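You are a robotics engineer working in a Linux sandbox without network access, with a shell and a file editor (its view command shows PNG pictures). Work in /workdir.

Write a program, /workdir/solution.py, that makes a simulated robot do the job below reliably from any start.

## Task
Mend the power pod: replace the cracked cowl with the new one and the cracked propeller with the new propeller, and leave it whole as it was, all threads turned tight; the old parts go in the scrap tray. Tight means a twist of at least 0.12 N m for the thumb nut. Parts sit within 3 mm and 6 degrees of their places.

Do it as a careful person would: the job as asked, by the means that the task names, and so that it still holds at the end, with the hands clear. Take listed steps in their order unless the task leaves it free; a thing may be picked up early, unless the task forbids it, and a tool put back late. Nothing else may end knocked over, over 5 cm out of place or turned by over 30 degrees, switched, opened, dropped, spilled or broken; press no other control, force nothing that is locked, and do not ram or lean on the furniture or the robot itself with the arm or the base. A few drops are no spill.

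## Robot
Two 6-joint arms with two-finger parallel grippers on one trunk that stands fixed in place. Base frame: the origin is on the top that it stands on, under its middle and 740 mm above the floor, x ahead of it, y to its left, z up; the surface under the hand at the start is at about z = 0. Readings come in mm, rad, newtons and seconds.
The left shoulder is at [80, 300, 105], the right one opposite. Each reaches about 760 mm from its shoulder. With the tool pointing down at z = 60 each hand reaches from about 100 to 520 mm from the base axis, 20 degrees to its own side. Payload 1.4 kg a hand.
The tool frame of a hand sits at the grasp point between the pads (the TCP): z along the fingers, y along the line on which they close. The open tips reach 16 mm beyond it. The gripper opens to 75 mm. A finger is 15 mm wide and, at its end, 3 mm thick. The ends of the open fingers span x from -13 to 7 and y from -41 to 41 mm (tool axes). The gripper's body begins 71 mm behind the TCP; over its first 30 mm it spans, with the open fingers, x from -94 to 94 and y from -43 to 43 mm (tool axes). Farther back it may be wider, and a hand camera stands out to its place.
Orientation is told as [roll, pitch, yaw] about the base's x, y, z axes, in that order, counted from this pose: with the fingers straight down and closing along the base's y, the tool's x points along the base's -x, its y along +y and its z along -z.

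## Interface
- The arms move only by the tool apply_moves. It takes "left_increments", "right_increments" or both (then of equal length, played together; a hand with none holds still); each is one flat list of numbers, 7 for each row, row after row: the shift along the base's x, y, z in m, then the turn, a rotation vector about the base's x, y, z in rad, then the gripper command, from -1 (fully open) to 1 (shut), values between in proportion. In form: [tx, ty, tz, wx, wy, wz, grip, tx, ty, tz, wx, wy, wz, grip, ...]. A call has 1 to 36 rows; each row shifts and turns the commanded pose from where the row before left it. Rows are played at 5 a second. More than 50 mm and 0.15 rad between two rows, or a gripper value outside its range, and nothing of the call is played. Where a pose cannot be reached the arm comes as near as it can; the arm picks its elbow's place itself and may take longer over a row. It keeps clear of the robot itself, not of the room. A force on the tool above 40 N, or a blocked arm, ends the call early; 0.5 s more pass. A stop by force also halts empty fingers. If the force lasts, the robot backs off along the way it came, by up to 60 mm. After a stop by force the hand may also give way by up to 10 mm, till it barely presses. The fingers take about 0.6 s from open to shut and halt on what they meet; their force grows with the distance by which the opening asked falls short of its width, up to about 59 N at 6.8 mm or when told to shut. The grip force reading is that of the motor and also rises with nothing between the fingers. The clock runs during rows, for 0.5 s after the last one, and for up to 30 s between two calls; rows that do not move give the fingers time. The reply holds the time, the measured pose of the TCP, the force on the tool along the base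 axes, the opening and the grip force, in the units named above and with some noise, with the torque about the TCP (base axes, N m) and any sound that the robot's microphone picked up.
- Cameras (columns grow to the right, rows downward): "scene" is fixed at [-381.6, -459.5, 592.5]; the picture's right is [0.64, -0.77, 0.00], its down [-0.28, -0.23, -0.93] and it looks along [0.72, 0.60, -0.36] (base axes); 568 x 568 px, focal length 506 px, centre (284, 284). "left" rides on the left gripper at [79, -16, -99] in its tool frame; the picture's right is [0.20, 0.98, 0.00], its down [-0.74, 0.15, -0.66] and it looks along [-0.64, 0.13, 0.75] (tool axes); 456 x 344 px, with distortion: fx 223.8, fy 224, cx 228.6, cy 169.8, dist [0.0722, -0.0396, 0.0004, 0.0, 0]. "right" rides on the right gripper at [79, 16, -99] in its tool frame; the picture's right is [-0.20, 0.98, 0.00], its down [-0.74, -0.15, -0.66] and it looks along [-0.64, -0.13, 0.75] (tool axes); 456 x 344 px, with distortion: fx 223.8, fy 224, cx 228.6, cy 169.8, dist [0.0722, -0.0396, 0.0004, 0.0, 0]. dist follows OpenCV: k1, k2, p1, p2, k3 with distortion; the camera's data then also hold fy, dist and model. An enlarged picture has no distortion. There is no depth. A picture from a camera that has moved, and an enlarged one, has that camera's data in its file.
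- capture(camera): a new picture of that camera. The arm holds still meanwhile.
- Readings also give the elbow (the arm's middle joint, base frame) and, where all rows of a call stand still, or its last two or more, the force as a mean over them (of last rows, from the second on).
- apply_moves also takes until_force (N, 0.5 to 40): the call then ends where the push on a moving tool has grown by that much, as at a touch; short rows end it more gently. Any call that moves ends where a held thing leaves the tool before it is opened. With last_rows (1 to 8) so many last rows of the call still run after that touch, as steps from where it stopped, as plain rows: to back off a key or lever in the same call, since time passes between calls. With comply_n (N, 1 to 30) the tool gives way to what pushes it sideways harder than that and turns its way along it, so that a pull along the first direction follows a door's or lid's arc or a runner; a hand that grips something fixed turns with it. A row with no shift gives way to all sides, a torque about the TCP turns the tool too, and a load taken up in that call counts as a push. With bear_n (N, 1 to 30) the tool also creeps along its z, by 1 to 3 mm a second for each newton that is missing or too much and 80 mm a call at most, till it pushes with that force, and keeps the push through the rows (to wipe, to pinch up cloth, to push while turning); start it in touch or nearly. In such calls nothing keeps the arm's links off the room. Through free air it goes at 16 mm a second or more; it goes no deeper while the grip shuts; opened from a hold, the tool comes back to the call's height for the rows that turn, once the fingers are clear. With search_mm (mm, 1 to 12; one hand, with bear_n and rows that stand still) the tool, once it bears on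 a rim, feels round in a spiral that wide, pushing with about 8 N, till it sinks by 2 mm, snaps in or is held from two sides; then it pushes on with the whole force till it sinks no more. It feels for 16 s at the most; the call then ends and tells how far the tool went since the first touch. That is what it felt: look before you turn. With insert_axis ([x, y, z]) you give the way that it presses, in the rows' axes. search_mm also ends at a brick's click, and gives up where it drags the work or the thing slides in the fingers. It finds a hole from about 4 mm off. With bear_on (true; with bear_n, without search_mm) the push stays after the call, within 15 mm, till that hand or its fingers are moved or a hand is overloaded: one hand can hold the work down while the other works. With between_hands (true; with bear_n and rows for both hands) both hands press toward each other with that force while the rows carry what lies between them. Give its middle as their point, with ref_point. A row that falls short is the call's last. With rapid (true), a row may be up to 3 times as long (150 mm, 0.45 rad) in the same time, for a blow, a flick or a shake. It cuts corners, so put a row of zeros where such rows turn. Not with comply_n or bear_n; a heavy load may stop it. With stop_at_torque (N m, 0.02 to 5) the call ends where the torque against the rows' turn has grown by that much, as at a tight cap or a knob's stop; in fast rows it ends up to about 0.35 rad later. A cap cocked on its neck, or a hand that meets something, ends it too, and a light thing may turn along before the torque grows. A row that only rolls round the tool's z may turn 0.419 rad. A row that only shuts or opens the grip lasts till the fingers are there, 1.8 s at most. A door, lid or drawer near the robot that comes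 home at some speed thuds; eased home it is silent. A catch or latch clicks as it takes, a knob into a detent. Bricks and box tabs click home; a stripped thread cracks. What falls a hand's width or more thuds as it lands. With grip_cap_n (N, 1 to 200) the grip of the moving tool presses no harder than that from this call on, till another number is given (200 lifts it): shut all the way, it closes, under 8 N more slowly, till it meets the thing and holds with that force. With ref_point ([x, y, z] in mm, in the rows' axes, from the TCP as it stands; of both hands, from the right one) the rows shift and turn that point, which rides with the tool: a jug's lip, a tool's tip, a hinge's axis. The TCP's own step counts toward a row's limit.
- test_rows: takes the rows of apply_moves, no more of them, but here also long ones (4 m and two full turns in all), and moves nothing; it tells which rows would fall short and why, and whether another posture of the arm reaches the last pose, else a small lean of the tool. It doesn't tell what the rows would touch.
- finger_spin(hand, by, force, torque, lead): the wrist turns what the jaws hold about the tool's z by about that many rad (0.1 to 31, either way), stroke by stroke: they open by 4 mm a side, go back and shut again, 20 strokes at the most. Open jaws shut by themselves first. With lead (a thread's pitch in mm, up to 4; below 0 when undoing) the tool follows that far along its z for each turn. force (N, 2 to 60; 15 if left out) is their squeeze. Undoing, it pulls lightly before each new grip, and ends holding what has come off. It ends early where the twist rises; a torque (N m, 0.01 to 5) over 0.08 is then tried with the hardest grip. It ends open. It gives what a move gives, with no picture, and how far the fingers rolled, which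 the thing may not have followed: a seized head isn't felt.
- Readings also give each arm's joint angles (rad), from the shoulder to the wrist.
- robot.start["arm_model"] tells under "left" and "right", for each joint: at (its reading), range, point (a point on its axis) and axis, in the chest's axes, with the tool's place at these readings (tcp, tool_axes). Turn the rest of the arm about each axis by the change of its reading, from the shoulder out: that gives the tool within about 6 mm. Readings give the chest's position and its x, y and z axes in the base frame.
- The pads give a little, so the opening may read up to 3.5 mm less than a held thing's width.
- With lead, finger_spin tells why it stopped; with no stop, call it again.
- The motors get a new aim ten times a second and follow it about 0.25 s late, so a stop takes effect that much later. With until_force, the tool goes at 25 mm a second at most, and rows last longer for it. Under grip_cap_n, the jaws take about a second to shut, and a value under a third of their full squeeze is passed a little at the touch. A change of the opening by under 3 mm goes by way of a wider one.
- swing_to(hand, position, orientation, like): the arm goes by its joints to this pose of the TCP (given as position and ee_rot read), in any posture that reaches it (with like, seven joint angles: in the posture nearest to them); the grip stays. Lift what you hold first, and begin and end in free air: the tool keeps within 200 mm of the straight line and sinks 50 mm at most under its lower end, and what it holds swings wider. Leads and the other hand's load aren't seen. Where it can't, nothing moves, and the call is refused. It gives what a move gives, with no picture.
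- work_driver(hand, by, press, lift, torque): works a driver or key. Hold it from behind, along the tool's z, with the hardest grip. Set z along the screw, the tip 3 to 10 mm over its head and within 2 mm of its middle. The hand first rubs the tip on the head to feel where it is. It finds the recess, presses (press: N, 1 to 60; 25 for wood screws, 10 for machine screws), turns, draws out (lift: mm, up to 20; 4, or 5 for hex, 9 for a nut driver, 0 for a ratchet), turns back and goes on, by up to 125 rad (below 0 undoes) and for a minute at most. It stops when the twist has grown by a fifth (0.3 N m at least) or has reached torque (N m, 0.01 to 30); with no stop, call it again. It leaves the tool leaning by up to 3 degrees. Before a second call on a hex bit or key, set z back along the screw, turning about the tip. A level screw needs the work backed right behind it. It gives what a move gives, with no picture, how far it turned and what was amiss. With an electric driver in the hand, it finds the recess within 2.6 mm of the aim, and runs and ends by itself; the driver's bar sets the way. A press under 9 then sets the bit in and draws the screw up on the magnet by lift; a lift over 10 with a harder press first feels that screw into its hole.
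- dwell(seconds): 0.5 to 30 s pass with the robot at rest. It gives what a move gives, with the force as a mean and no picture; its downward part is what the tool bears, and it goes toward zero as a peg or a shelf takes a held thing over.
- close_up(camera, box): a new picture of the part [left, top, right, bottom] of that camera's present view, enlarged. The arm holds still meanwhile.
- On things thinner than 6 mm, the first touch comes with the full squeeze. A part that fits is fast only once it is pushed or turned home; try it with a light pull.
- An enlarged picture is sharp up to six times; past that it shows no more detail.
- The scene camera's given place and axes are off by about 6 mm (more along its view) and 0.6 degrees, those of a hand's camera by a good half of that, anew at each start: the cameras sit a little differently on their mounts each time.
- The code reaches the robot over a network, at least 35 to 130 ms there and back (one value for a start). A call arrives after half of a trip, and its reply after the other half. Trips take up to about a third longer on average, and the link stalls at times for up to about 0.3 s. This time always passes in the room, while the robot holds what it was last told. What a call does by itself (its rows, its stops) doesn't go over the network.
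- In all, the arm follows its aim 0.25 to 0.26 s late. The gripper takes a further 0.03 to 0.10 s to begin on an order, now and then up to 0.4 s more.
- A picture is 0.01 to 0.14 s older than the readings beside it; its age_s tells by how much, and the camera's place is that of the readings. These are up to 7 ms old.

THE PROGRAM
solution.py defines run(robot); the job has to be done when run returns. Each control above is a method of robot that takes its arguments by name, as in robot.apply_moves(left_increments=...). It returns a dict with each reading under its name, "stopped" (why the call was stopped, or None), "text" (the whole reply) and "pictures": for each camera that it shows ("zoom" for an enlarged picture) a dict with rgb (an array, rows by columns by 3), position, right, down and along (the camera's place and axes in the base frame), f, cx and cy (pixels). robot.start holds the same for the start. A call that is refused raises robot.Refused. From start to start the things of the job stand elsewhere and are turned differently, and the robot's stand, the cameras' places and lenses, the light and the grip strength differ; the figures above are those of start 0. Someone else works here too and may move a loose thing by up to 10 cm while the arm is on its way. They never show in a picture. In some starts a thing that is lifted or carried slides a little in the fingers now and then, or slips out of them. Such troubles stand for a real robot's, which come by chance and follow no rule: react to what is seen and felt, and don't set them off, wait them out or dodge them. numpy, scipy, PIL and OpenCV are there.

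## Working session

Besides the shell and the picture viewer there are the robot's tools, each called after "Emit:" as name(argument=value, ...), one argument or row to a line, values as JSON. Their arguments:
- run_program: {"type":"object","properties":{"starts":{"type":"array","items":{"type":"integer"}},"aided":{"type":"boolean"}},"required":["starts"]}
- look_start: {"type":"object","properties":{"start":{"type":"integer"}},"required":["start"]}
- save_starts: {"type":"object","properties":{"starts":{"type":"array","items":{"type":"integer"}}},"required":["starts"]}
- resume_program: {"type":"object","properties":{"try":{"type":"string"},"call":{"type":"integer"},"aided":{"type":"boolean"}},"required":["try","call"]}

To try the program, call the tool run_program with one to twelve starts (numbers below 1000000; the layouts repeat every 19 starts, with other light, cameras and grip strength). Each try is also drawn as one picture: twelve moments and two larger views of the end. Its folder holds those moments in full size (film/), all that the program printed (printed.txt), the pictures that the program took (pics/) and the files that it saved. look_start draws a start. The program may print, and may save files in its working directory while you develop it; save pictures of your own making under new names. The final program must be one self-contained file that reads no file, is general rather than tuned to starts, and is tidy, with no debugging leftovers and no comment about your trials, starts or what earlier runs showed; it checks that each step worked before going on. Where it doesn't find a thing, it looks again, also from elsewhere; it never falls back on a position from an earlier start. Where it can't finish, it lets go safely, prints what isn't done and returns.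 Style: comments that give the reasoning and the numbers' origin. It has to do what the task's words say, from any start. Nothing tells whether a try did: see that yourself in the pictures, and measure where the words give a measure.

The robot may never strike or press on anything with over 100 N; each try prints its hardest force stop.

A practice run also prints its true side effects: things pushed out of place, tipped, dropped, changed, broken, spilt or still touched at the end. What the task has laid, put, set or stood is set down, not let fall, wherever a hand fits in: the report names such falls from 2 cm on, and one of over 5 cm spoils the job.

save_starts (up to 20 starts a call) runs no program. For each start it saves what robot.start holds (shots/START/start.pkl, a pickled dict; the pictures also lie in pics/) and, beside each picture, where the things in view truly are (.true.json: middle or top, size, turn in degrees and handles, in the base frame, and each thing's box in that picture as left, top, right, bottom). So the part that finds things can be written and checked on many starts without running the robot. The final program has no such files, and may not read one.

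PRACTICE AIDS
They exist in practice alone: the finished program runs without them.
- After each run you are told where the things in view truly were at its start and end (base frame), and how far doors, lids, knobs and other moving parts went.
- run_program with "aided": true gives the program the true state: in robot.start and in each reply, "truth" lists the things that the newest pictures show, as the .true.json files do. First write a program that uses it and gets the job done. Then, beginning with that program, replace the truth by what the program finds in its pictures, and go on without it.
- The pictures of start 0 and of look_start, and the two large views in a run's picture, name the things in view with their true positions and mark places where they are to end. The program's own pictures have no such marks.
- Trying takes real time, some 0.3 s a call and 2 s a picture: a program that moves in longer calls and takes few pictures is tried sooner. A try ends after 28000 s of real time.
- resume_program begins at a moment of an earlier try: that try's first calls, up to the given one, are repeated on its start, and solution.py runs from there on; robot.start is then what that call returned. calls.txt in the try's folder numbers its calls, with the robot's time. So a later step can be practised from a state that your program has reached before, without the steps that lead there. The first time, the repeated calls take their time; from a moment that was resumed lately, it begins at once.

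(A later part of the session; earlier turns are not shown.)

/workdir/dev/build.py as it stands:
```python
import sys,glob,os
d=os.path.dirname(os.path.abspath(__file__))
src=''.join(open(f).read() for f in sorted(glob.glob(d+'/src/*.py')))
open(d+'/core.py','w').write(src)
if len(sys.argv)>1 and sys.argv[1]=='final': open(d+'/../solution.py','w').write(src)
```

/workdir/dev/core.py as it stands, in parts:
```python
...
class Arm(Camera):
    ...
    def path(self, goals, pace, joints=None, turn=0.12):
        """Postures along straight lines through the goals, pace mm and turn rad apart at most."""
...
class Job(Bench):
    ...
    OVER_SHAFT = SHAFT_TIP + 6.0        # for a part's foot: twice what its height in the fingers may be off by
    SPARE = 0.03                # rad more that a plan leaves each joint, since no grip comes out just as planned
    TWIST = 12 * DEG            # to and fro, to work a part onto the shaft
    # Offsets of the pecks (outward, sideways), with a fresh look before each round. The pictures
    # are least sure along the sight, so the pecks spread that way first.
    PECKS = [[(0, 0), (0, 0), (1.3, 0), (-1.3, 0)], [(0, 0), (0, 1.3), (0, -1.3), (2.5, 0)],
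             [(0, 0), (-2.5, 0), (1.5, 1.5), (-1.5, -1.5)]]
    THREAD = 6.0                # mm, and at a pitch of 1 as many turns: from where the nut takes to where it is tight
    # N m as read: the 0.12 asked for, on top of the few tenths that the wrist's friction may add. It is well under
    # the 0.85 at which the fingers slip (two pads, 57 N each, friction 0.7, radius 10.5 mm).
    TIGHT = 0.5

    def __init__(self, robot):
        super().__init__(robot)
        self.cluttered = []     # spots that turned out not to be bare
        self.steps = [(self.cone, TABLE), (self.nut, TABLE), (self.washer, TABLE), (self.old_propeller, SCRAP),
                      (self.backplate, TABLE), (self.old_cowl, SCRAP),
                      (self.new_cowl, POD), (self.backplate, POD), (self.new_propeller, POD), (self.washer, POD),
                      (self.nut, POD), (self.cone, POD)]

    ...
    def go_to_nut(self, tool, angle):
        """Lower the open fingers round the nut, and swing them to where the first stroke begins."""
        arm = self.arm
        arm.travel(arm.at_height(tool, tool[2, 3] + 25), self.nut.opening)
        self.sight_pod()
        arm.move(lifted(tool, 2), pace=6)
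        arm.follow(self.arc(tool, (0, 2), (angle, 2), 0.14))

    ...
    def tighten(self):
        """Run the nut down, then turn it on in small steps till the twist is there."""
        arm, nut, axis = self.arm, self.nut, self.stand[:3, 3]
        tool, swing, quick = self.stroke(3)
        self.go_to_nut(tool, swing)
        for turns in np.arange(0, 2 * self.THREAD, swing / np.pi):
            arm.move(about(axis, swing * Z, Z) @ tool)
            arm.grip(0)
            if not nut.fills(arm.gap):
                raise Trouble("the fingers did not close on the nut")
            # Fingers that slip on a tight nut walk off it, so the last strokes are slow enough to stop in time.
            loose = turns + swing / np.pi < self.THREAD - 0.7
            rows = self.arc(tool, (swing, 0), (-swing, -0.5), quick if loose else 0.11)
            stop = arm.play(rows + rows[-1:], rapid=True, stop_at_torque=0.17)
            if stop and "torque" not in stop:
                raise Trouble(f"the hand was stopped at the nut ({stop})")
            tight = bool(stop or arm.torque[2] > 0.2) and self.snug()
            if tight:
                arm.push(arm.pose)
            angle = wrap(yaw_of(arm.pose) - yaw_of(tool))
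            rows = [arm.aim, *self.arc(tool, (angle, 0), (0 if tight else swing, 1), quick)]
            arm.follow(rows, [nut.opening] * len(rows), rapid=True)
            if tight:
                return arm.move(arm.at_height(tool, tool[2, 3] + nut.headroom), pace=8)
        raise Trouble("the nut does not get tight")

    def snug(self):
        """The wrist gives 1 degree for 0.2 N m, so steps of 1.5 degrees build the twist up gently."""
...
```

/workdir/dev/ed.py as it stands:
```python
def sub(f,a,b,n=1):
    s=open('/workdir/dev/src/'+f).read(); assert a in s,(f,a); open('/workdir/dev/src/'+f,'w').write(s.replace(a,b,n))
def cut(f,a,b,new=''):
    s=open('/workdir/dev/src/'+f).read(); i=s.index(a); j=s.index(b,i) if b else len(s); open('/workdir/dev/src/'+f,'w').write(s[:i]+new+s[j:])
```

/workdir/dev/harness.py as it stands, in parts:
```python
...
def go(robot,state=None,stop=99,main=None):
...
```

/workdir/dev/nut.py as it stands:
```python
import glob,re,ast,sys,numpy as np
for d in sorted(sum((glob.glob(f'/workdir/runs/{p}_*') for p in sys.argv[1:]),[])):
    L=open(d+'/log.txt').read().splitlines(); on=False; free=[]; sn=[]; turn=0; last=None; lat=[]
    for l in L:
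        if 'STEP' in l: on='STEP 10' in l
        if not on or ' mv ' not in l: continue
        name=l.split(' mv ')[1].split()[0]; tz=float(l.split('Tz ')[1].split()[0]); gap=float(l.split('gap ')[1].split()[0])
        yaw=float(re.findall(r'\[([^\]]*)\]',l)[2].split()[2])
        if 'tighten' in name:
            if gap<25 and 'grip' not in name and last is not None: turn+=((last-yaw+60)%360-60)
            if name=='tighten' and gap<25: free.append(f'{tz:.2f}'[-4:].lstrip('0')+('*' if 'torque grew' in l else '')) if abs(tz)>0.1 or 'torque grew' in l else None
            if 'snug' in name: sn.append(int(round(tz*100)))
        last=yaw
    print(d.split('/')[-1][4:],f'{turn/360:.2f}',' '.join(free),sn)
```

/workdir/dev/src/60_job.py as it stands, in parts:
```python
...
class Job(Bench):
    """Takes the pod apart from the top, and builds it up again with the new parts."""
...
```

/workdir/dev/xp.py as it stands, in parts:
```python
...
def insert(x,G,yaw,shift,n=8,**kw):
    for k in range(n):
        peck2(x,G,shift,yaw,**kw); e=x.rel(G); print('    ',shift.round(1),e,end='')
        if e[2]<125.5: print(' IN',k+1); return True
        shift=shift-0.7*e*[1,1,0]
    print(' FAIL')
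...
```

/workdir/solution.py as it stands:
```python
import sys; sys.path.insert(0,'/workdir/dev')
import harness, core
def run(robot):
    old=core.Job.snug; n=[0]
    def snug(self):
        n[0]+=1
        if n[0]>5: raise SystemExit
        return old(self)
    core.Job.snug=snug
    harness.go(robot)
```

```bash
cd /workdir/dev; python3 - <<'E'
from ed import *
sub('60_job.py','''    # N m as read: the 0.12 asked for, on top of the few tenths that the wrist's friction may add. It is well under
    # the 0.85 at which the fingers slip (two pads, 57 N each, friction 0.7, radius 10.5 mm).
    TIGHT = 0.5
''','''    TIGHT = 0.5                 # N m as read: the 0.12 asked for, and the few tenths that the wrist's friction may add
    STALL = 0.17                # N m beyond that friction, at which a stroke stops; this too is over the 0.12
''')
sub('60_job.py','''        self.go_to_nut(tool, swing)
        for turns in''','''        self.go_to_nut(tool, swing)
        stalls = 0
        for turns in''')
sub('60_job.py','stop_at_torque=0.17)','stop_at_torque=self.STALL)')
sub('60_job.py','''            tight = bool(stop or arm.torque[2] > 0.2) and self.snug()
''','''            stalls = stalls + 1 if stop or arm.torque[2] > self.STALL else 0
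            # A weak grip slips before the full twist is read; a nut that stalls three fresh grips in a row is home too.
            tight = stalls > 0 and (self.snug() or stalls >= 3)
''')
E
python3 build.py; grep -n -A36 "def tighten" core.py; awk 'length>120' core.py; cd ..; python3 - <<'E'
import glob,numpy as np
T=[float(l.split('Tz ')[1].split()[0]) for d in glob.glob('/workdir/runs/0[34]*_start*/log.txt') if d.split('/')[-2]>='033' for l in open(d) if ' mv tighten ' in l and float(l.split('gap ')[1].split()[0])<25 and 'torque grew' not in l]
print(len(T),np.percentile(T,[0,50,99,100]))
E
```

```text
1688:    def tighten(self):
1689-        """Run the nut down, then turn it on in small steps till the twist is there."""
1690-        arm, nut, axis = self.arm, self.nut, self.stand[:3, 3]
1691-        tool, swing, quick = self.stroke(3)
1692-        self.go_to_nut(tool, swing)
1693-        stalls = 0
1694-        for turns in np.arange(0, 2 * self.THREAD, swing / np.pi):
1695-            arm.move(about(axis, swing * Z, Z) @ tool)
1696-            arm.grip(0)
1697-            if not nut.fills(arm.gap):
1698-                raise Trouble("the fingers did not close on the nut")
1699-            # Fingers that slip on a tight nut walk off it, so the last strokes are slow enough to stop in time.
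1700-            loose = turns + swing / np.pi < self.THREAD - 0.7
1701-            rows = self.arc(tool, (swing, 0), (-swing, -0.5), quick if loose else 0.11)
1702-            stop = arm.play(rows + rows[-1:], rapid=True, stop_at_torque=self.STALL)
1703-            if stop and "torque" not in stop:
1704-                raise Trouble(f"the hand was stopped at the nut ({stop})")
1705-            stalls = stalls + 1 if stop or arm.torque[2] > self.STALL else 0
1706-            # A weak grip slips before the full twist is read; a nut that stalls three fresh grips in a row is home too.
1707-            tight = stalls > 0 and (self.snug() or stalls >= 3)
1708-            if tight:
1709-                arm.push(arm.pose)
1710-            angle = wrap(yaw_of(arm.pose) - yaw_of(tool))
1711-            rows = [arm.aim, *self.arc(tool, (angle, 0), (0 if tight else swing, 1), quick)]
1712-            arm.follow(rows, [nut.opening] * len(rows), rapid=True)
1713-            if tight:
1714-                return arm.move(arm.at_height(tool, tool[2, 3] + nut.headroom), pace=8)
1715-        raise Trouble("the nut does not get tight")
1716-
1717-    def snug(self):
1718-        """The wrist gives 1 degree for 0.2 N m, so steps of 1.5 degrees build the twist up gently."""
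1719-        arm, start = self.arm, self.arm.pose
1720-        for step in range(1, 13):
1721-            arm.push(about(self.stand[:3, 3], -1.5 * DEG * step * Z) @ start)
1722-            if arm.torque[2] > self.TIGHT:
1723-                return True
1724-        return False
523 [-0.07  0.03  0.12  0.14]
```

```bash
cd /workdir/dev; python3 - <<'E'
from ed import *
sub('60_job.py','arm.torque[2] > self.STALL else 0','arm.torque[2] > self.TIGHT / 2 else 0')
E
python3 build.py; cd ..; grep "STEP 10" runs/044_start999983/log.txt; cat > solution.py <<'E'
import sys; sys.path.insert(0,'/workdir/dev')
import harness, core
def run(robot):
    core.Job.TIGHT=9.0      # force the path by stalls
    harness.go(robot,state='044_start999983/state10')
E
```

```text
[229 397s] STEP 10 thumb nut on the pod real 696
```

Emit:
resume_program(
  try="044_start999983",
  call=229,
  aided=true,
)

```text
start 999983: the program ran to its end; ended at 614 s after 155 calls; force stops 0; side effects: none; picture: runs/045_start999983/film.png
truly, at the start (base frame, mm): new cowl middle [493.0, 418.0, 26.0], turned 83.0 degrees; spinner backplate middle [367.0, 305.0, 95.0], turned -90.0 degrees; new propeller middle [310.0, 446.0, 20.0], turned -121.0 degrees; spinner cone middle [367.0, 305.0, 124.0], turned -90.0 degrees; cracked cowl middle [367.0, 305.0, 62.0], turned -90.0 degrees; cracked propeller middle [367.0, 305.0, 103.0], turned -90.0 degrees; scrap top [398.0, 99.0, 4.0], turned -90.0 degrees; red plug middle [434.0, -275.0, 6.0], turned -90.0 degrees; orange plug middle [430.0, -330.0, 6.0], turned -90.0 degrees; red plug middle [434.0, -215.0, 6.0], turned -90.0 degrees; red lead middle [313.0, -245.0, 3.0]; black plug middle [434.0, -160.0, 6.0], turned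 -90.0 degrees; propeller rest middle [310.0, 446.0, 12.0], turned -121.0 degrees; black lead middle [313.0, -130.0, 3.0]; scrap tray middle [398.0, 99.0, 15.0], turned -90.0 degrees; black plug middle [434.0, -100.0, 6.0], turned -90.0 degrees
truly, at the end (base frame, mm): new cowl middle [366.0, 305.0, 62.0], turned 68.0 degrees; spinner backplate middle [366.0, 305.0, 95.0], turned -90.0 degrees; new propeller middle [366.0, 305.0, 103.0], turned -90.0 degrees; thick washer middle [367.0, 305.0, 111.0], turned -91.0 degrees; thumb nut middle [367.0, 305.0, 119.0], turned -159.0 degrees; spinner cone middle [367.0, 305.0, 124.0], turned -90.0 degrees; cracked cowl middle [325.0, 81.0, 30.0], turned -130.0 degrees; cracked propeller middle [392.0, 133.0, 9.0], turned 180.0 degrees; scrap top [398.0, 99.0, 4.0], turned -90.0 degrees; red plug middle [434.0, -275.0, 6.0], turned -90.0 degrees; orange plug middle [430.0, -330.0, 6.0], turned -90.0 degrees; red plug middle [434.0, -215.0, 6.0], turned -90.0 degrees; red lead middle [313.0, -245.0, 3.0]; black plug middle [434.0, -160.0, 6.0], turned -90.0 degrees; propeller rest middle [309.0, 445.0, 12.0], turned -121.0 degrees; black lead middle [313.0, -130.0, 3.0]
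```

```bash
cd /workdir; python3 dev/nut.py 045; cat runs/045_start999983/printed.txt; grep " mv tighten " runs/045_start999983/log.txt | tail -6 | cut -c1-170; cd dev; python3 build.py final; cd ..; cp solution.py dev/final_046.py; diff dev/final_043.py solution.py; awk 'length>120' solution.py | wc -l; head -3 solution.py
```

```text
start999983 6.07 .11 .11* .20* .17* [14, 18, 24, 20, 23, 39, 49, 61, 69, 68, 72, 73, 8, 14, 12, 20, 12, 20, 23, 18, 17, 28, 36, 47, 6, 11, 15, 16, 16, 17, 14, 8, 12, 18, 39, 47]
[295 529s]     mv tighten 33 [369.4 301.7 131.9] [ -0.3  -1.8 -43.7] F [-2.7  1.4 -0.4] Tz -0.11 gap 18.9 50.5 stopped in row 24 (left hand): the torque grew by the amoun
[308 543s]     mv tighten 9 [365.8 304.4 132.8] [  0.2   0.3 101.3] F [4.5 0.9 1.9] Tz -0.08 gap 37.5 0.1  
[311 546s]     mv tighten 33 [366.4 304.9 132.8] [-0.1  0.5 99.2] F [2.5 0.7 2. ] Tz -0.2 gap 19.6 50.4 stopped in row 2 (left hand): the torque grew by the amount asked;
[324 559s]     mv tighten 2 [366.5 304.3 133.7] [  0.3  -0.  101.5] F [-0.3  1.3 -1.5] Tz -0.07 gap 37.0 0.1  
[327 562s]     mv tighten 33 [366.3 304.5 132.4] [ 0.2  0.1 99.6] F [1.6 0.9 1.2] Tz -0.17 gap 20.2 50.0 stopped in row 2 (left hand): the torque grew by the amount asked
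[341 576s]     mv tighten 6 [365.7 305.5 133.3] [-0.1 -0.2  1.7] F [ 4.4 -0.3  1.1] Tz 0.1 gap 36.9 0.0  
1273,1275c1273,1274
<     # N m as read: the 0.12 asked for, on top of the few tenths that the wrist's friction may add. It is well under
<     # the 0.85 at which the fingers slip (two pads, 57 N each, friction 0.7, radius 10.5 mm).
<     TIGHT = 0.5
---
>     TIGHT = 0.5                 # N m as read: the 0.12 asked for, and the few tenths that the wrist's friction may add
>     STALL = 0.17                # N m beyond that friction, at which a stroke stops; this too is over the 0.12
1693a1693
>         stalls = 0
1702c1702
<             stop = arm.play(rows + rows[-1:], rapid=True, stop_at_torque=0.17)
---
>             stop = arm.play(rows + rows[-1:], rapid=True, stop_at_torque=self.STALL)
1705c1705,1707
<             tight = bool(stop or arm.torque[2] > 0.2) and self.snug()
---
>             stalls = stalls + 1 if stop or arm.torque[2] > self.TIGHT / 2 else 0
>             # A weak grip slips before the full twist is read; a nut that stalls three fresh grips in a row is home too.
>             tight = stalls > 0 and (self.snug() or stalls >= 3)
0
"""Mend the power pod: a new cowl and a new propeller go on, and the cracked ones into the scrap tray.

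As its leaflet shows, the pod is taken apart from the top (cone, thumb nut, washer, propeller, backplate, cowl)
```

Emit:
run_program(
  starts=[590,76591,152592,228593,304594,380595,456596,532597,608598,684599,760600,836601],
  aided=false,
)

```text
start 590: the program ran to its end; ended at 630 s after 352 calls; force stops 0; side effects: none; picture: runs/046_start590/film.png
truly, at the start (base frame, mm): new cowl middle [417.0, 441.0, 26.0], turned -155.0 degrees; spinner backplate middle [367.0, 305.0, 95.0], turned -90.0 degrees; new propeller middle [253.0, 534.0, 20.0], turned -77.0 degrees; spinner cone middle [367.0, 305.0, 124.0], turned -90.0 degrees; cracked cowl middle [367.0, 305.0, 62.0], turned -90.0 degrees; cracked propeller middle [367.0, 305.0, 103.0], turned -90.0 degrees; scrap top [483.0, 133.0, 4.0], turned -98.0 degrees; red plug middle [434.0, -275.0, 6.0], turned -90.0 degrees; orange plug middle [430.0, -330.0, 6.0], turned -90.0 degrees; red plug middle [434.0, -215.0, 6.0], turned -90.0 degrees; red lead middle [313.0, -245.0, 3.0]; black plug middle [434.0, -160.0, 6.0], turned -90.0 degrees; scrap tray middle [483.0, 133.0, 15.0], turned -98.0 degrees; black lead middle [313.0, -130.0, 3.0]; black plug middle [434.0, -100.0, 6.0], turned -90.0 degrees; leaflet middle [657.0, 460.0, 133.0], turned -93.0 degrees
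truly, at the end (base frame, mm): new cowl middle [367.0, 305.0, 62.0], turned -175.0 degrees; spinner backplate middle [367.0, 305.0, 95.0], turned -152.0 degrees; new propeller middle [367.0, 305.0, 103.0], turned -90.0 degrees; thick washer middle [366.0, 305.0, 111.0], turned -155.0 degrees; thumb nut middle [367.0, 305.0, 119.0], turned -157.0 degrees; spinner cone middle [367.0, 305.0, 124.0], turned -90.0 degrees; cracked cowl middle [411.0, 124.0, 30.0], turned -117.0 degrees; cracked propeller middle [488.0, 167.0, 9.0], turned 172.0 degrees; scrap top [483.0, 133.0, 4.0], turned -98.0 degrees; red plug middle [434.0, -275.0, 6.0], turned -90.0 degrees; orange plug middle [430.0, -330.0, 6.0], turned -90.0 degrees; red plug middle [434.0, -215.0, 6.0], turned -90.0 degrees; red lead middle [313.0, -245.0, 3.0]; black plug middle [434.0, -160.0, 6.0], turned -90.0 degrees; black lead middle [313.0, -130.0, 3.0]; black plug middle [434.0, -100.0, 6.0], turned -90.0 degrees
The pod is mended, and the cracked parts are in the scrap tray.

start 76591: the program ran to its end; ended at 621 s after 349 calls; force stops 0; side effects: none; picture: runs/046_start76591/film.png
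truly, at the start (base frame, mm): new cowl middle [313.0, 605.0, 26.0], turned -71.0 degrees; spinner backplate middle [367.0, 305.0, 95.0], turned -90.0 degrees; new propeller middle [430.0, 502.0, 20.0], turned -90.0 degrees; spinner cone middle [367.0, 305.0, 124.0], turned -90.0 degrees; cracked cowl middle [367.0, 305.0, 62.0], turned -90.0 degrees; cracked propeller middle [367.0, 305.0, 103.0], turned -90.0 degrees; scrap top [373.0, 104.0, 4.0], turned -97.0 degrees; red plug middle [434.0, -275.0, 6.0], turned -90.0 degrees; orange plug middle [430.0, -330.0, 6.0], turned -90.0 degrees; red plug middle [434.0, -215.0, 6.0], turned -90.0 degrees; red lead middle [313.0, -245.0, 3.0]; black plug middle [434.0, -160.0, 6.0], turned -90.0 degrees; black lead middle [313.0, -130.0, 3.0]; scrap tray middle [373.0, 104.0, 15.0], turned -97.0 degrees; black plug middle [434.0, -100.0, 6.0], turned -90.0 degrees; propeller rest middle [430.0, 502.0, 12.0], turned -90.0 degrees
truly, at the end (base frame, mm): new cowl middle [367.0, 304.0, 62.0], turned -141.0 degrees; spinner backplate middle [367.0, 305.0, 95.0], turned -90.0 degrees; new propeller middle [367.0, 304.0, 103.0], turned -90.0 degrees; thick washer middle [367.0, 305.0, 111.0], turned -91.0 degrees; thumb nut middle [367.0, 305.0, 119.0], turned -158.0 degrees; spinner cone middle [367.0, 305.0, 124.0], turned -90.0 degrees; cracked cowl middle [301.0, 94.0, 30.0], turned -131.0 degrees; cracked propeller middle [374.0, 144.0, 9.0], turned 173.0 degrees; scrap top [373.0, 104.0, 4.0], turned -97.0 degrees; red plug middle [434.0, -275.0, 6.0], turned -90.0 degrees; orange plug middle [430.0, -330.0, 6.0], turned -90.0 degrees; red plug middle [434.0, -215.0, 6.0], turned -90.0 degrees; red lead middle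 [313.0, -245.0, 3.0]; black plug middle [434.0, -160.0, 6.0], turned -90.0 degrees; black lead middle [313.0, -130.0, 3.0]; black plug middle [434.0, -100.0, 6.0], turned -90.0 degrees
The pod is mended, and the cracked parts are in the scrap tray.

start 152592: the program ran to its end; ended at 636 s after 339 calls; force stops 0; side effects: none; picture: runs/046_start152592/film.png
truly, at the start (base frame, mm): new cowl middle [409.0, 413.0, 26.0], turned -55.0 degrees; spinner backplate middle [367.0, 305.0, 95.0], turned -90.0 degrees; new propeller middle [357.0, 554.0, 20.0], turned -128.0 degrees; spinner cone middle [367.0, 305.0, 124.0], turned -90.0 degrees; cracked cowl middle [367.0, 305.0, 62.0], turned -90.0 degrees; cracked propeller middle [367.0, 305.0, 103.0], turned -90.0 degrees; red plug middle [434.0, -275.0, 6.0], turned -90.0 degrees; orange plug middle [430.0, -330.0, 6.0], turned -90.0 degrees; red plug middle [434.0, -215.0, 6.0], turned -90.0 degrees; red lead middle [313.0, -245.0, 3.0]; black plug middle [434.0, -160.0, 6.0], turned -90.0 degrees; scrap tray middle [402.0, 112.0, 15.0], turned -113.0 degrees; black lead middle [313.0, -130.0, 3.0]; black plug middle [434.0, -100.0, 6.0], turned -90.0 degrees; leaflet middle [624.0, 468.0, 133.0], turned -89.0 degrees; propeller rest middle [357.0, 554.0, 12.0], turned -128.0 degrees
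truly, at the end (base frame, mm): new cowl middle [367.0, 305.0, 62.0], turned -73.0 degrees; spinner backplate middle [368.0, 305.0, 95.0], turned -92.0 degrees; new propeller middle [367.0, 305.0, 103.0], turned -90.0 degrees; thick washer middle [367.0, 305.0, 111.0], turned -90.0 degrees; thumb nut middle [367.0, 305.0, 119.0], turned -148.0 degrees; spinner cone middle [367.0, 305.0, 124.0], turned -90.0 degrees; cracked cowl middle [330.0, 119.0, 30.0], turned -125.0 degrees; cracked propeller middle [413.0, 147.0, 9.0], turned 158.0 degrees; red plug middle [434.0, -275.0, 6.0], turned -90.0 degrees; orange plug middle [430.0, -330.0, 6.0], turned -90.0 degrees; red plug middle [434.0, -215.0, 6.0], turned -90.0 degrees; red lead middle [313.0, -245.0, 3.0]; black plug middle [434.0, -160.0, 6.0], turned -90.0 degrees; black lead middle [313.0, -130.0, 3.0]; black plug middle [434.0, -100.0, 6.0], turned -90.0 degrees; propeller rest middle [357.0, 554.0, 12.0], turned -128.0 degrees
The pod is mended, and the cracked parts are in the scrap tray.

start 228593: the program ran to its end; ended at 627 s after 342 calls; force stops 0; side effects: none; picture: runs/046_start228593/film.png
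truly, at the start (base frame, mm): new cowl middle [233.0, 479.0, 26.0], turned -133.0 degrees; spinner backplate middle [367.0, 305.0, 95.0], turned -90.0 degrees; new propeller middle [342.0, 523.0, 20.0], turned -109.0 degrees; spinner cone middle [367.0, 305.0, 124.0], turned -90.0 degrees; cracked cowl middle [367.0, 305.0, 62.0], turned -90.0 degrees; cracked propeller middle [367.0, 305.0, 103.0], turned -90.0 degrees; scrap top [458.0, 98.0, 4.0], turned -91.0 degrees; red plug middle [434.0, -275.0, 6.0], turned -90.0 degrees; orange plug middle [430.0, -330.0, 6.0], turned -90.0 degrees; red plug middle [434.0, -215.0, 6.0], turned -90.0 degrees; red lead middle [313.0, -245.0, 3.0]; black plug middle [434.0, -160.0, 6.0], turned -90.0 degrees; black lead middle [313.0, -130.0, 3.0]; black plug middle [434.0, -100.0, 6.0], turned -90.0 degrees; scrap tray middle [458.0, 98.0, 15.0], turned -91.0 degrees; leaflet middle [612.0, 419.0, 133.0], turned -92.0 degrees
truly, at the end (base frame, mm): new cowl middle [366.0, 305.0, 62.0], turned -178.0 degrees; spinner backplate middle [367.0, 305.0, 95.0], turned -90.0 degrees; new propeller middle [367.0, 305.0, 103.0], turned -90.0 degrees; thick washer middle [367.0, 305.0, 111.0], turned -91.0 degrees; thumb nut middle [367.0, 305.0, 119.0], turned 47.0 degrees; spinner cone middle [367.0, 305.0, 124.0], turned 89.0 degrees; cracked cowl middle [393.0, 80.0, 30.0], turned -124.0 degrees; cracked propeller middle [455.0, 132.0, 9.0], turned -1.0 degrees; scrap top [458.0, 98.0, 4.0], turned -91.0 degrees; red plug middle [434.0, -275.0, 6.0], turned -90.0 degrees; orange plug middle [430.0, -330.0, 6.0], turned -90.0 degrees; red plug middle [434.0, -215.0, 6.0], turned -90.0 degrees; red lead middle [313.0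, -245.0, 3.0]; black plug middle [434.0, -160.0, 6.0], turned -90.0 degrees; black lead middle [313.0, -130.0, 3.0]; black plug middle [434.0, -100.0, 6.0], turned -90.0 degrees
The pod is mended, and the cracked parts are in the scrap tray.

start 304594: the program ran to its end; ended at 696 s after 387 calls; force stops 0; side effects: none; picture: runs/046_start304594/film.png
truly, at the start (base frame, mm): new cowl middle [229.0, 68.0, 26.0], turned -41.0 degrees; spinner backplate middle [317.0, 55.0, 95.0], turned -90.0 degrees; new propeller middle [232.0, 280.0, 20.0], turned -73.0 degrees; spinner cone middle [317.0, 55.0, 124.0], turned -90.0 degrees; cracked cowl middle [317.0, 55.0, 62.0], turned -90.0 degrees; cracked propeller middle [317.0, 55.0, 103.0], turned -90.0 degrees; scrap top [261.0, -240.0, 4.0], turned -93.0 degrees; black plug middle [384.0, -350.0, 6.0], turned -90.0 degrees; leaflet middle [532.0, 209.0, 133.0], turned -99.0 degrees; black plug middle [384.0, -410.0, 6.0], turned -90.0 degrees; scrap tray middle [261.0, -240.0, 15.0], turned -93.0 degrees; propeller rest middle [232.0, 280.0, 12.0], turned -73.0 degrees; black lead middle [263.0, -380.0, 3.0]; red plug middle [384.0, -465.0, 6.0], turned -90.0 degrees; red plug middle [384.0, -525.0, 6.0], turned -90.0 degrees; red lead middle [263.0, -495.0, 3.0]
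truly, at the end (base frame, mm): new cowl middle [317.0, 55.0, 62.0], turned -11.0 degrees; spinner backplate middle [317.0, 55.0, 95.0], turned -111.0 degrees; new propeller middle [317.0, 55.0, 103.0], turned 90.0 degrees; thick washer middle [317.0, 55.0, 111.0], turned -166.0 degrees; thumb nut middle [317.0, 55.0, 119.0], turned -155.0 degrees; spinner cone middle [317.0, 55.0, 124.0], turned 90.0 degrees; cracked cowl middle [318.0, -265.0, 30.0], turned -136.0 degrees; cracked propeller middle [258.0, -208.0, 9.0], turned 177.0 degrees; scrap top [261.0, -240.0, 4.0], turned -93.0 degrees; black lead middle [263.0, -380.0, 3.0]; red lead middle [263.0, -495.0, 3.0]; black plug middle [384.0, -410.0, 6.0], turned -90.0 degrees; propeller rest middle [232.0, 280.0, 12.0], turned -73.0 degrees; black plug middle [384.0, -350.0, 6.0], turned -90.0 degrees; red plug middle [384.0, -465.0, 6.0], turned -90.0 degrees; scrap tray middle [261.0, -240.0, 15.0], turned -93.0 degrees
The pod is mended, and the cracked parts are in the scrap tray.

start 380595: the program ran to its end; ended at 643 s after 353 calls; force stops 0; side effects: none; picture: runs/046_start380595/film.png
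truly, at the start (base frame, mm): new cowl middle [378.0, 476.0, 26.0], turned 68.0 degrees; spinner backplate middle [367.0, 305.0, 95.0], turned -90.0 degrees; new propeller middle [248.0, 444.0, 20.0], turned -114.0 degrees; spinner cone middle [367.0, 305.0, 124.0], turned -90.0 degrees; cracked cowl middle [367.0, 305.0, 62.0], turned -90.0 degrees; cracked propeller middle [367.0, 305.0, 103.0], turned -90.0 degrees; red plug middle [434.0, -275.0, 6.0], turned -90.0 degrees; orange plug middle [430.0, -330.0, 6.0], turned -90.0 degrees; red plug middle [434.0, -215.0, 6.0], turned -90.0 degrees; red lead middle [313.0, -245.0, 3.0]; black plug middle [434.0, -160.0, 6.0], turned -90.0 degrees; leaflet middle [590.0, 379.0, 133.0], turned -91.0 degrees; scrap tray middle [296.0, 142.0, 15.0], turned -104.0 degrees; black lead middle [313.0, -130.0, 3.0]; black plug middle [434.0, -100.0, 6.0], turned -90.0 degrees; propeller rest middle [248.0, 444.0, 12.0], turned -114.0 degrees
truly, at the end (base frame, mm): new cowl middle [367.0, 305.0, 62.0], turned 39.0 degrees; spinner backplate middle [367.0, 304.0, 95.0], turned -112.0 degrees; new propeller middle [367.0, 305.0, 103.0], turned -90.0 degrees; thick washer middle [367.0, 304.0, 111.0], turned -111.0 degrees; thumb nut middle [367.0, 305.0, 119.0], turned -150.0 degrees; spinner cone middle [367.0, 305.0, 124.0], turned -89.0 degrees; cracked cowl middle [356.0, 142.0, 30.0], turned -118.0 degrees; cracked propeller middle [281.0, 106.0, 9.0], turned 166.0 degrees; scrap top [296.0, 141.0, 4.0], turned -104.0 degrees; red plug middle [434.0, -275.0, 6.0], turned -90.0 degrees; orange plug middle [430.0, -330.0, 6.0], turned -90.0 degrees; red plug middle [434.0, -215.0, 6.0], turned -90.0 degrees; red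 lead middle [313.0, -245.0, 3.0]; black plug middle [434.0, -160.0, 6.0], turned -90.0 degrees; propeller rest middle [248.0, 444.0, 12.0], turned -114.0 degrees; black lead middle [313.0, -130.0, 3.0]
The pod is mended, and the cracked parts are in the scrap tray.

start 456596: the program ran to its end; ended at 641 s after 365 calls; force stops 0; side effects: none; picture: runs/046_start456596/film.png
truly, at the start (base frame, mm): new cowl middle [429.0, 411.0, 26.0], turned -46.0 degrees; spinner backplate middle [367.0, 305.0, 95.0], turned -90.0 degrees; new propeller middle [213.0, 448.0, 20.0], turned -101.0 degrees; spinner cone middle [367.0, 305.0, 124.0], turned -90.0 degrees; cracked cowl middle [367.0, 305.0, 62.0], turned -90.0 degrees; cracked propeller middle [367.0, 305.0, 103.0], turned -90.0 degrees; scrap top [337.0, 127.0, 4.0], turned -115.0 degrees; red plug middle [434.0, -275.0, 6.0], turned -90.0 degrees; orange plug middle [430.0, -330.0, 6.0], turned -90.0 degrees; red plug middle [434.0, -215.0, 6.0], turned -90.0 degrees; red lead middle [313.0, -245.0, 3.0]; black plug middle [434.0, -160.0, 6.0], turned -90.0 degrees; scrap tray middle [337.0, 127.0, 15.0], turned -115.0 degrees; black lead middle [313.0, -130.0, 3.0]; black plug middle [434.0, -100.0, 6.0], turned -90.0 degrees; propeller rest middle [213.0, 448.0, 12.0], turned -101.0 degrees
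truly, at the end (base frame, mm): new cowl middle [367.0, 305.0, 62.0], turned -60.0 degrees; spinner backplate middle [367.0, 305.0, 95.0], turned -10.0 degrees; new propeller middle [367.0, 305.0, 103.0], turned -91.0 degrees; thick washer middle [367.0, 305.0, 111.0], turned -172.0 degrees; thumb nut middle [367.0, 305.0, 119.0], turned -158.0 degrees; spinner cone middle [367.0, 305.0, 124.0], turned -90.0 degrees; cracked cowl middle [326.0, 107.0, 30.0], turned -127.0 degrees; cracked propeller middle [349.0, 159.0, 9.0], turned 155.0 degrees; propeller rest middle [212.0, 447.0, 12.0], turned -101.0 degrees; red lead middle [313.0, -245.0, 3.0]; orange plug middle [430.0, -330.0, 6.0], turned -90.0 degrees; red plug middle [434.0, -275.0, 6.0], turned -90.0 degrees; red plug middle [434.0, -215.0, 6.0], turned -90.0 degrees; black lead middle [313.0, -130.0, 3.0]; scrap tray middle [337.0, 127.0, 15.0], turned -115.0 degrees; black plug middle [434.0, -160.0, 6.0], turned -90.0 degrees
The pod is mended, and the cracked parts are in the scrap tray.

start 532597: the program ran to its end; ended at 598 s after 340 calls; force stops 0; side effects: none; picture: runs/046_start532597/film.png
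truly, at the start (base frame, mm): new cowl middle [369.0, 439.0, 26.0], turned 21.0 degrees; spinner backplate middle [367.0, 305.0, 95.0], turned -90.0 degrees; new propeller middle [211.0, 425.0, 20.0], turned -65.0 degrees; spinner cone middle [367.0, 305.0, 124.0], turned -90.0 degrees; cracked cowl middle [367.0, 305.0, 62.0], turned -90.0 degrees; cracked propeller middle [367.0, 305.0, 103.0], turned -90.0 degrees; scrap top [329.0, 125.0, 4.0], turned -87.0 degrees; red plug middle [434.0, -275.0, 6.0], turned -90.0 degrees; orange plug middle [430.0, -330.0, 6.0], turned -90.0 degrees; red plug middle [434.0, -215.0, 6.0], turned -90.0 degrees; red lead middle [313.0, -245.0, 3.0]; black plug middle [434.0, -160.0, 6.0], turned -90.0 degrees; black lead middle [313.0, -130.0, 3.0]; propeller rest middle [211.0, 425.0, 12.0], turned -65.0 degrees; black plug middle [434.0, -100.0, 6.0], turned -90.0 degrees; wiring chart middle [699.0, -435.0, 173.0], turned -90.0 degrees
truly, at the end (base frame, mm): new cowl middle [367.0, 305.0, 62.0], turned -4.0 degrees; spinner backplate middle [367.0, 305.0, 95.0], turned -155.0 degrees; new propeller middle [367.0, 306.0, 103.0], turned -90.0 degrees; thick washer middle [367.0, 305.0, 111.0], turned -158.0 degrees; thumb nut middle [367.0, 305.0, 119.0], turned -157.0 degrees; spinner cone middle [367.0, 305.0, 124.0], turned -90.0 degrees; cracked cowl middle [325.0, 102.0, 30.0], turned -128.0 degrees; cracked propeller middle [319.0, 161.0, 9.0], turned -178.0 degrees; scrap top [329.0, 125.0, 4.0], turned -87.0 degrees; red plug middle [434.0, -275.0, 6.0], turned -90.0 degrees; orange plug middle [430.0, -330.0, 6.0], turned -90.0 degrees; red plug middle [434.0, -215.0, 6.0], turned -90.0 degrees; red lead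 middle [313.0, -245.0, 3.0]; black plug middle [434.0, -160.0, 6.0], turned -90.0 degrees; propeller rest middle [210.0, 425.0, 12.0], turned -65.0 degrees; black lead middle [313.0, -130.0, 3.0]
The pod is mended, and the cracked parts are in the scrap tray.

start 608598: the program ran to its end; ended at 658 s after 367 calls; force stops 0; side effects: none; picture: runs/046_start608598/film.png
truly, at the start (base frame, mm): new cowl middle [377.0, 411.0, 26.0], turned -103.0 degrees; spinner backplate middle [367.0, 305.0, 95.0], turned -90.0 degrees; new propeller middle [214.0, 495.0, 20.0], turned -63.0 degrees; spinner cone middle [367.0, 305.0, 124.0], turned -90.0 degrees; cracked cowl middle [367.0, 305.0, 62.0], turned -90.0 degrees; cracked propeller middle [367.0, 305.0, 103.0], turned -90.0 degrees; scrap top [388.0, 106.0, 4.0], turned -87.0 degrees; red plug middle [434.0, -275.0, 6.0], turned -90.0 degrees; orange plug middle [430.0, -330.0, 6.0], turned -90.0 degrees; red plug middle [434.0, -215.0, 6.0], turned -90.0 degrees; red lead middle [313.0, -245.0, 3.0]; black plug middle [434.0, -160.0, 6.0], turned -90.0 degrees; black lead middle [313.0, -130.0, 3.0]; scrap tray middle [388.0, 106.0, 15.0], turned -87.0 degrees; black plug middle [434.0, -100.0, 6.0], turned -90.0 degrees; leaflet middle [631.0, 427.0, 133.0], turned -86.0 degrees
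truly, at the end (base frame, mm): new cowl middle [367.0, 305.0, 62.0], turned -122.0 degrees; spinner backplate middle [367.0, 305.0, 95.0], turned -89.0 degrees; new propeller middle [367.0, 305.0, 103.0], turned -90.0 degrees; thick washer middle [367.0, 305.0, 111.0], turned -90.0 degrees; thumb nut middle [367.0, 305.0, 119.0], turned -50.0 degrees; spinner cone middle [367.0, 305.0, 124.0], turned -90.0 degrees; cracked cowl middle [323.0, 81.0, 30.0], turned -131.0 degrees; cracked propeller middle [385.0, 142.0, 9.0], turned -177.0 degrees; scrap top [388.0, 105.0, 4.0], turned -87.0 degrees; red plug middle [434.0, -275.0, 6.0], turned -90.0 degrees; orange plug middle [430.0, -330.0, 6.0], turned -90.0 degrees; red plug middle [434.0, -215.0, 6.0], turned -90.0 degrees; red lead middle [313.0, -245.0, 3.0]; black plug middle [434.0, -160.0, 6.0], turned -90.0 degrees; black lead middle [313.0, -130.0, 3.0]; propeller rest middle [215.0, 495.0, 12.0], turned -63.0 degrees
The pod is mended, and the cracked parts are in the scrap tray.

start 684599: the program ran to its end; ended at 635 s after 335 calls; force stops 0; side effects: none; picture: runs/046_start684599/film.png
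truly, at the start (base frame, mm): new cowl middle [253.0, 505.0, 26.0], turned 21.0 degrees; spinner backplate middle [367.0, 305.0, 95.0], turned -90.0 degrees; new propeller middle [413.0, 542.0, 20.0], turned -68.0 degrees; spinner cone middle [367.0, 305.0, 124.0], turned -90.0 degrees; cracked cowl middle [367.0, 305.0, 62.0], turned -90.0 degrees; cracked propeller middle [367.0, 305.0, 103.0], turned -90.0 degrees; red plug middle [434.0, -275.0, 6.0], turned -90.0 degrees; orange plug middle [430.0, -330.0, 6.0], turned -90.0 degrees; red plug middle [434.0, -215.0, 6.0], turned -90.0 degrees; red lead middle [313.0, -245.0, 3.0]; black plug middle [434.0, -160.0, 6.0], turned -90.0 degrees; black lead middle [313.0, -130.0, 3.0]; black plug middle [434.0, -100.0, 6.0], turned -90.0 degrees; scrap tray middle [367.0, 76.0, 15.0], turned -89.0 degrees; propeller rest middle [413.0, 542.0, 12.0], turned -68.0 degrees; leaflet middle [639.0, 508.0, 133.0], turned -92.0 degrees
truly, at the end (base frame, mm): new cowl middle [367.0, 305.0, 62.0], turned -28.0 degrees; spinner backplate middle [367.0, 305.0, 95.0], turned -89.0 degrees; new propeller middle [367.0, 305.0, 103.0], turned -90.0 degrees; thick washer middle [367.0, 304.0, 111.0], turned -113.0 degrees; thumb nut middle [367.0, 305.0, 119.0], turned -163.0 degrees; spinner cone middle [367.0, 305.0, 124.0], turned -90.0 degrees; cracked cowl middle [300.0, 61.0, 30.0], turned -136.0 degrees; red plug middle [434.0, -275.0, 6.0], turned -90.0 degrees; orange plug middle [430.0, -330.0, 6.0], turned -90.0 degrees; red plug middle [434.0, -215.0, 6.0], turned -90.0 degrees; red lead middle [313.0, -245.0, 3.0]; black plug middle [434.0, -160.0, 6.0], turned -90.0 degrees; black lead middle [313.0, -130.0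, 3.0]; black plug middle [434.0, -100.0, 6.0], turned -90.0 degrees; propeller rest middle [413.0, 543.0, 12.0], turned -68.0 degrees; wiring chart middle [699.0, -435.0, 173.0], turned -90.0 degrees
The pod is mended, and the cracked parts are in the scrap tray.

start 760600: the program ran to its end; ended at 721 s after 438 calls; force stops 0; side effects: none; picture: runs/046_start760600/film.png
truly, at the start (base frame, mm): new cowl middle [421.0, 177.0, 26.0], turned 29.0 degrees; spinner backplate middle [317.0, 55.0, 95.0], turned -90.0 degrees; new propeller middle [169.0, 185.0, 20.0], turned -82.0 degrees; spinner cone middle [317.0, 55.0, 124.0], turned -90.0 degrees; cracked cowl middle [317.0, 55.0, 62.0], turned -90.0 degrees; cracked propeller middle [317.0, 55.0, 103.0], turned -90.0 degrees; scrap top [412.0, -228.0, 4.0], turned -87.0 degrees; black plug middle [384.0, -350.0, 6.0], turned -90.0 degrees; scrap tray middle [412.0, -228.0, 15.0], turned -87.0 degrees; black plug middle [384.0, -410.0, 6.0], turned -90.0 degrees; black lead middle [263.0, -380.0, 3.0]; red plug middle [384.0, -465.0, 6.0], turned -90.0 degrees; red plug middle [384.0, -525.0, 6.0], turned -90.0 degrees; leaflet middle [616.0, 135.0, 133.0], turned -90.0 degrees; red lead middle [263.0, -495.0, 3.0]; propeller rest middle [169.0, 185.0, 12.0], turned -82.0 degrees
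truly, at the end (base frame, mm): new cowl middle [317.0, 55.0, 62.0], turned 3.0 degrees; spinner backplate middle [317.0, 55.0, 95.0], turned -89.0 degrees; new propeller middle [317.0, 54.0, 103.0], turned -90.0 degrees; thick washer middle [317.0, 56.0, 111.0], turned -91.0 degrees; thumb nut middle [317.0, 55.0, 119.0], turned -158.0 degrees; spinner cone middle [317.0, 55.0, 124.0], turned -90.0 degrees; cracked cowl middle [344.0, -212.0, 30.0], turned -128.0 degrees; cracked propeller middle [419.0, -271.0, 9.0], turned -178.0 degrees; scrap top [412.0, -228.0, 4.0], turned -87.0 degrees; black lead middle [263.0, -380.0, 3.0]; red lead middle [263.0, -495.0, 3.0]; black plug middle [384.0, -410.0, 6.0], turned -90.0 degrees; black plug middle [384.0, -350.0, 6.0], turned -90.0 degrees; red plug middle [384.0, -465.0, 6.0], turned -90.0 degrees; red plug middle [384.0, -525.0, 6.0], turned -90.0 degrees; scrap tray middle [412.0, -228.0, 15.0], turned -87.0 degrees
Trouble with the new cowl: the new cowl does not go home.
The pod is mended, and the cracked parts are in the scrap tray.

start 836601: the program ran to its end; ended at 599 s after 334 calls; force stops 0; side effects: none; picture: runs/046_start836601/film.png
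truly, at the start (base frame, mm): new cowl middle [380.0, 541.0, 26.0], turned -22.0 degrees; spinner backplate middle [367.0, 305.0, 95.0], turned -90.0 degrees; new propeller middle [210.0, 493.0, 20.0], turned -82.0 degrees; spinner cone middle [367.0, 305.0, 124.0], turned -90.0 degrees; cracked cowl middle [367.0, 305.0, 62.0], turned -90.0 degrees; cracked propeller middle [367.0, 305.0, 103.0], turned -90.0 degrees; scrap top [334.0, 134.0, 4.0], turned -78.0 degrees; red plug middle [434.0, -275.0, 6.0], turned -90.0 degrees; orange plug middle [430.0, -330.0, 6.0], turned -90.0 degrees; red plug middle [434.0, -215.0, 6.0], turned -90.0 degrees; red lead middle [313.0, -245.0, 3.0]; black plug middle [434.0, -160.0, 6.0], turned -90.0 degrees; scrap tray middle [334.0, 134.0, 15.0], turned -78.0 degrees; black lead middle [313.0, -130.0, 3.0]; black plug middle [434.0, -100.0, 6.0], turned -90.0 degrees; leaflet middle [621.0, 396.0, 133.0], turned -98.0 degrees
truly, at the end (base frame, mm): new cowl middle [367.0, 305.0, 62.0], turned -57.0 degrees; spinner backplate middle [367.0, 305.0, 95.0], turned -132.0 degrees; new propeller middle [367.0, 305.0, 103.0], turned -90.0 degrees; thick washer middle [367.0, 304.0, 111.0], turned -130.0 degrees; thumb nut middle [367.0, 305.0, 119.0], turned -154.0 degrees; spinner cone middle [367.0, 305.0, 124.0], turned -90.0 degrees; cracked cowl middle [335.0, 112.0, 30.0], turned -125.0 degrees; cracked propeller middle [321.0, 167.0, 9.0], turned -169.0 degrees; scrap top [335.0, 131.0, 4.0], turned -78.0 degrees; red plug middle [434.0, -275.0, 6.0], turned -90.0 degrees; orange plug middle [430.0, -330.0, 6.0], turned -90.0 degrees; red plug middle [434.0, -215.0, 6.0], turned -90.0 degrees; red lead middle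 [313.0, -245.0, 3.0]; black plug middle [434.0, -160.0, 6.0], turned -90.0 degrees; black lead middle [313.0, -130.0, 3.0]; propeller rest middle [209.0, 492.0, 12.0], turned -82.0 degrees
The pod is mended, and the cracked parts are in the scrap tray.
```

```bash
cd /workdir; cmp solution.py dev/final_046.py && echo same; ls runs | tail -15; ls runs/046_start684599 runs/046_start684599/film; ls runs/046_start684599/pics | grep png | head -150; cat runs/046_start684599/printed.txt
```

```text
same
043_start999983
044_start999983
045_start999983
046_start152592
046_start228593
046_start304594
046_start380595
046_start456596
046_start532597
046_start590
046_start608598
046_start684599
046_start760600
046_start76591
046_start836601
runs/046_start684599:
calls.txt
film
film.png
pics
printed.txt
solution.py

runs/046_start684599/film:
00_0s.png
01_25s.png
02_53s.png
03_78s.png
04_108s.png
05_153s.png
06_192s.png
07_274s.png
08_341s.png
09_429s.png
10_592s.png
11_635s.png
000_left.png
000_right.png
000_scene.png
001_scene.png
002_zoom.png
005_zoom.png
006_zoom.png
008_zoom.png
010_zoom.png
013_zoom.png
015_zoom.png
018_zoom.png
019_zoom.png
020_scene.png
021_zoom.png
022_scene.png
023_zoom.png
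024_scene.png
025_zoom.png
026_zoom.png
029_left.png
030_zoom.png
033_zoom.png
042_zoom.png
043_left.png
051_zoom.png
054_zoom.png
106_zoom.png
107_left.png
114_zoom.png
117_zoom.png
125_zoom.png
126_left.png
132_zoom.png
135_zoom.png
136_zoom.png
143_zoom.png
145_zoom.png
146_left.png
153_zoom.png
155_zoom.png
162_zoom.png
163_left.png
170_zoom.png
172_zoom.png
181_zoom.png
183_zoom.png
184_left.png
191_zoom.png
193_zoom.png
195_zoom.png
202_zoom.png
203_zoom.png
214_zoom.png
222_zoom.png
223_zoom.png
234_zoom.png
236_zoom.png
243_zoom.png
244_zoom.png
258_zoom.png
260_left.png
261_zoom.png
263_zoom.png
271_zoom.png
272_zoom.png
282_zoom.png
290_zoom.png
291_zoom.png
300_zoom.png
361_zoom.png
364_zoom.png
370_zoom.png
371_zoom.png
The pod is mended, and the cracked parts are in the scrap tray.
```

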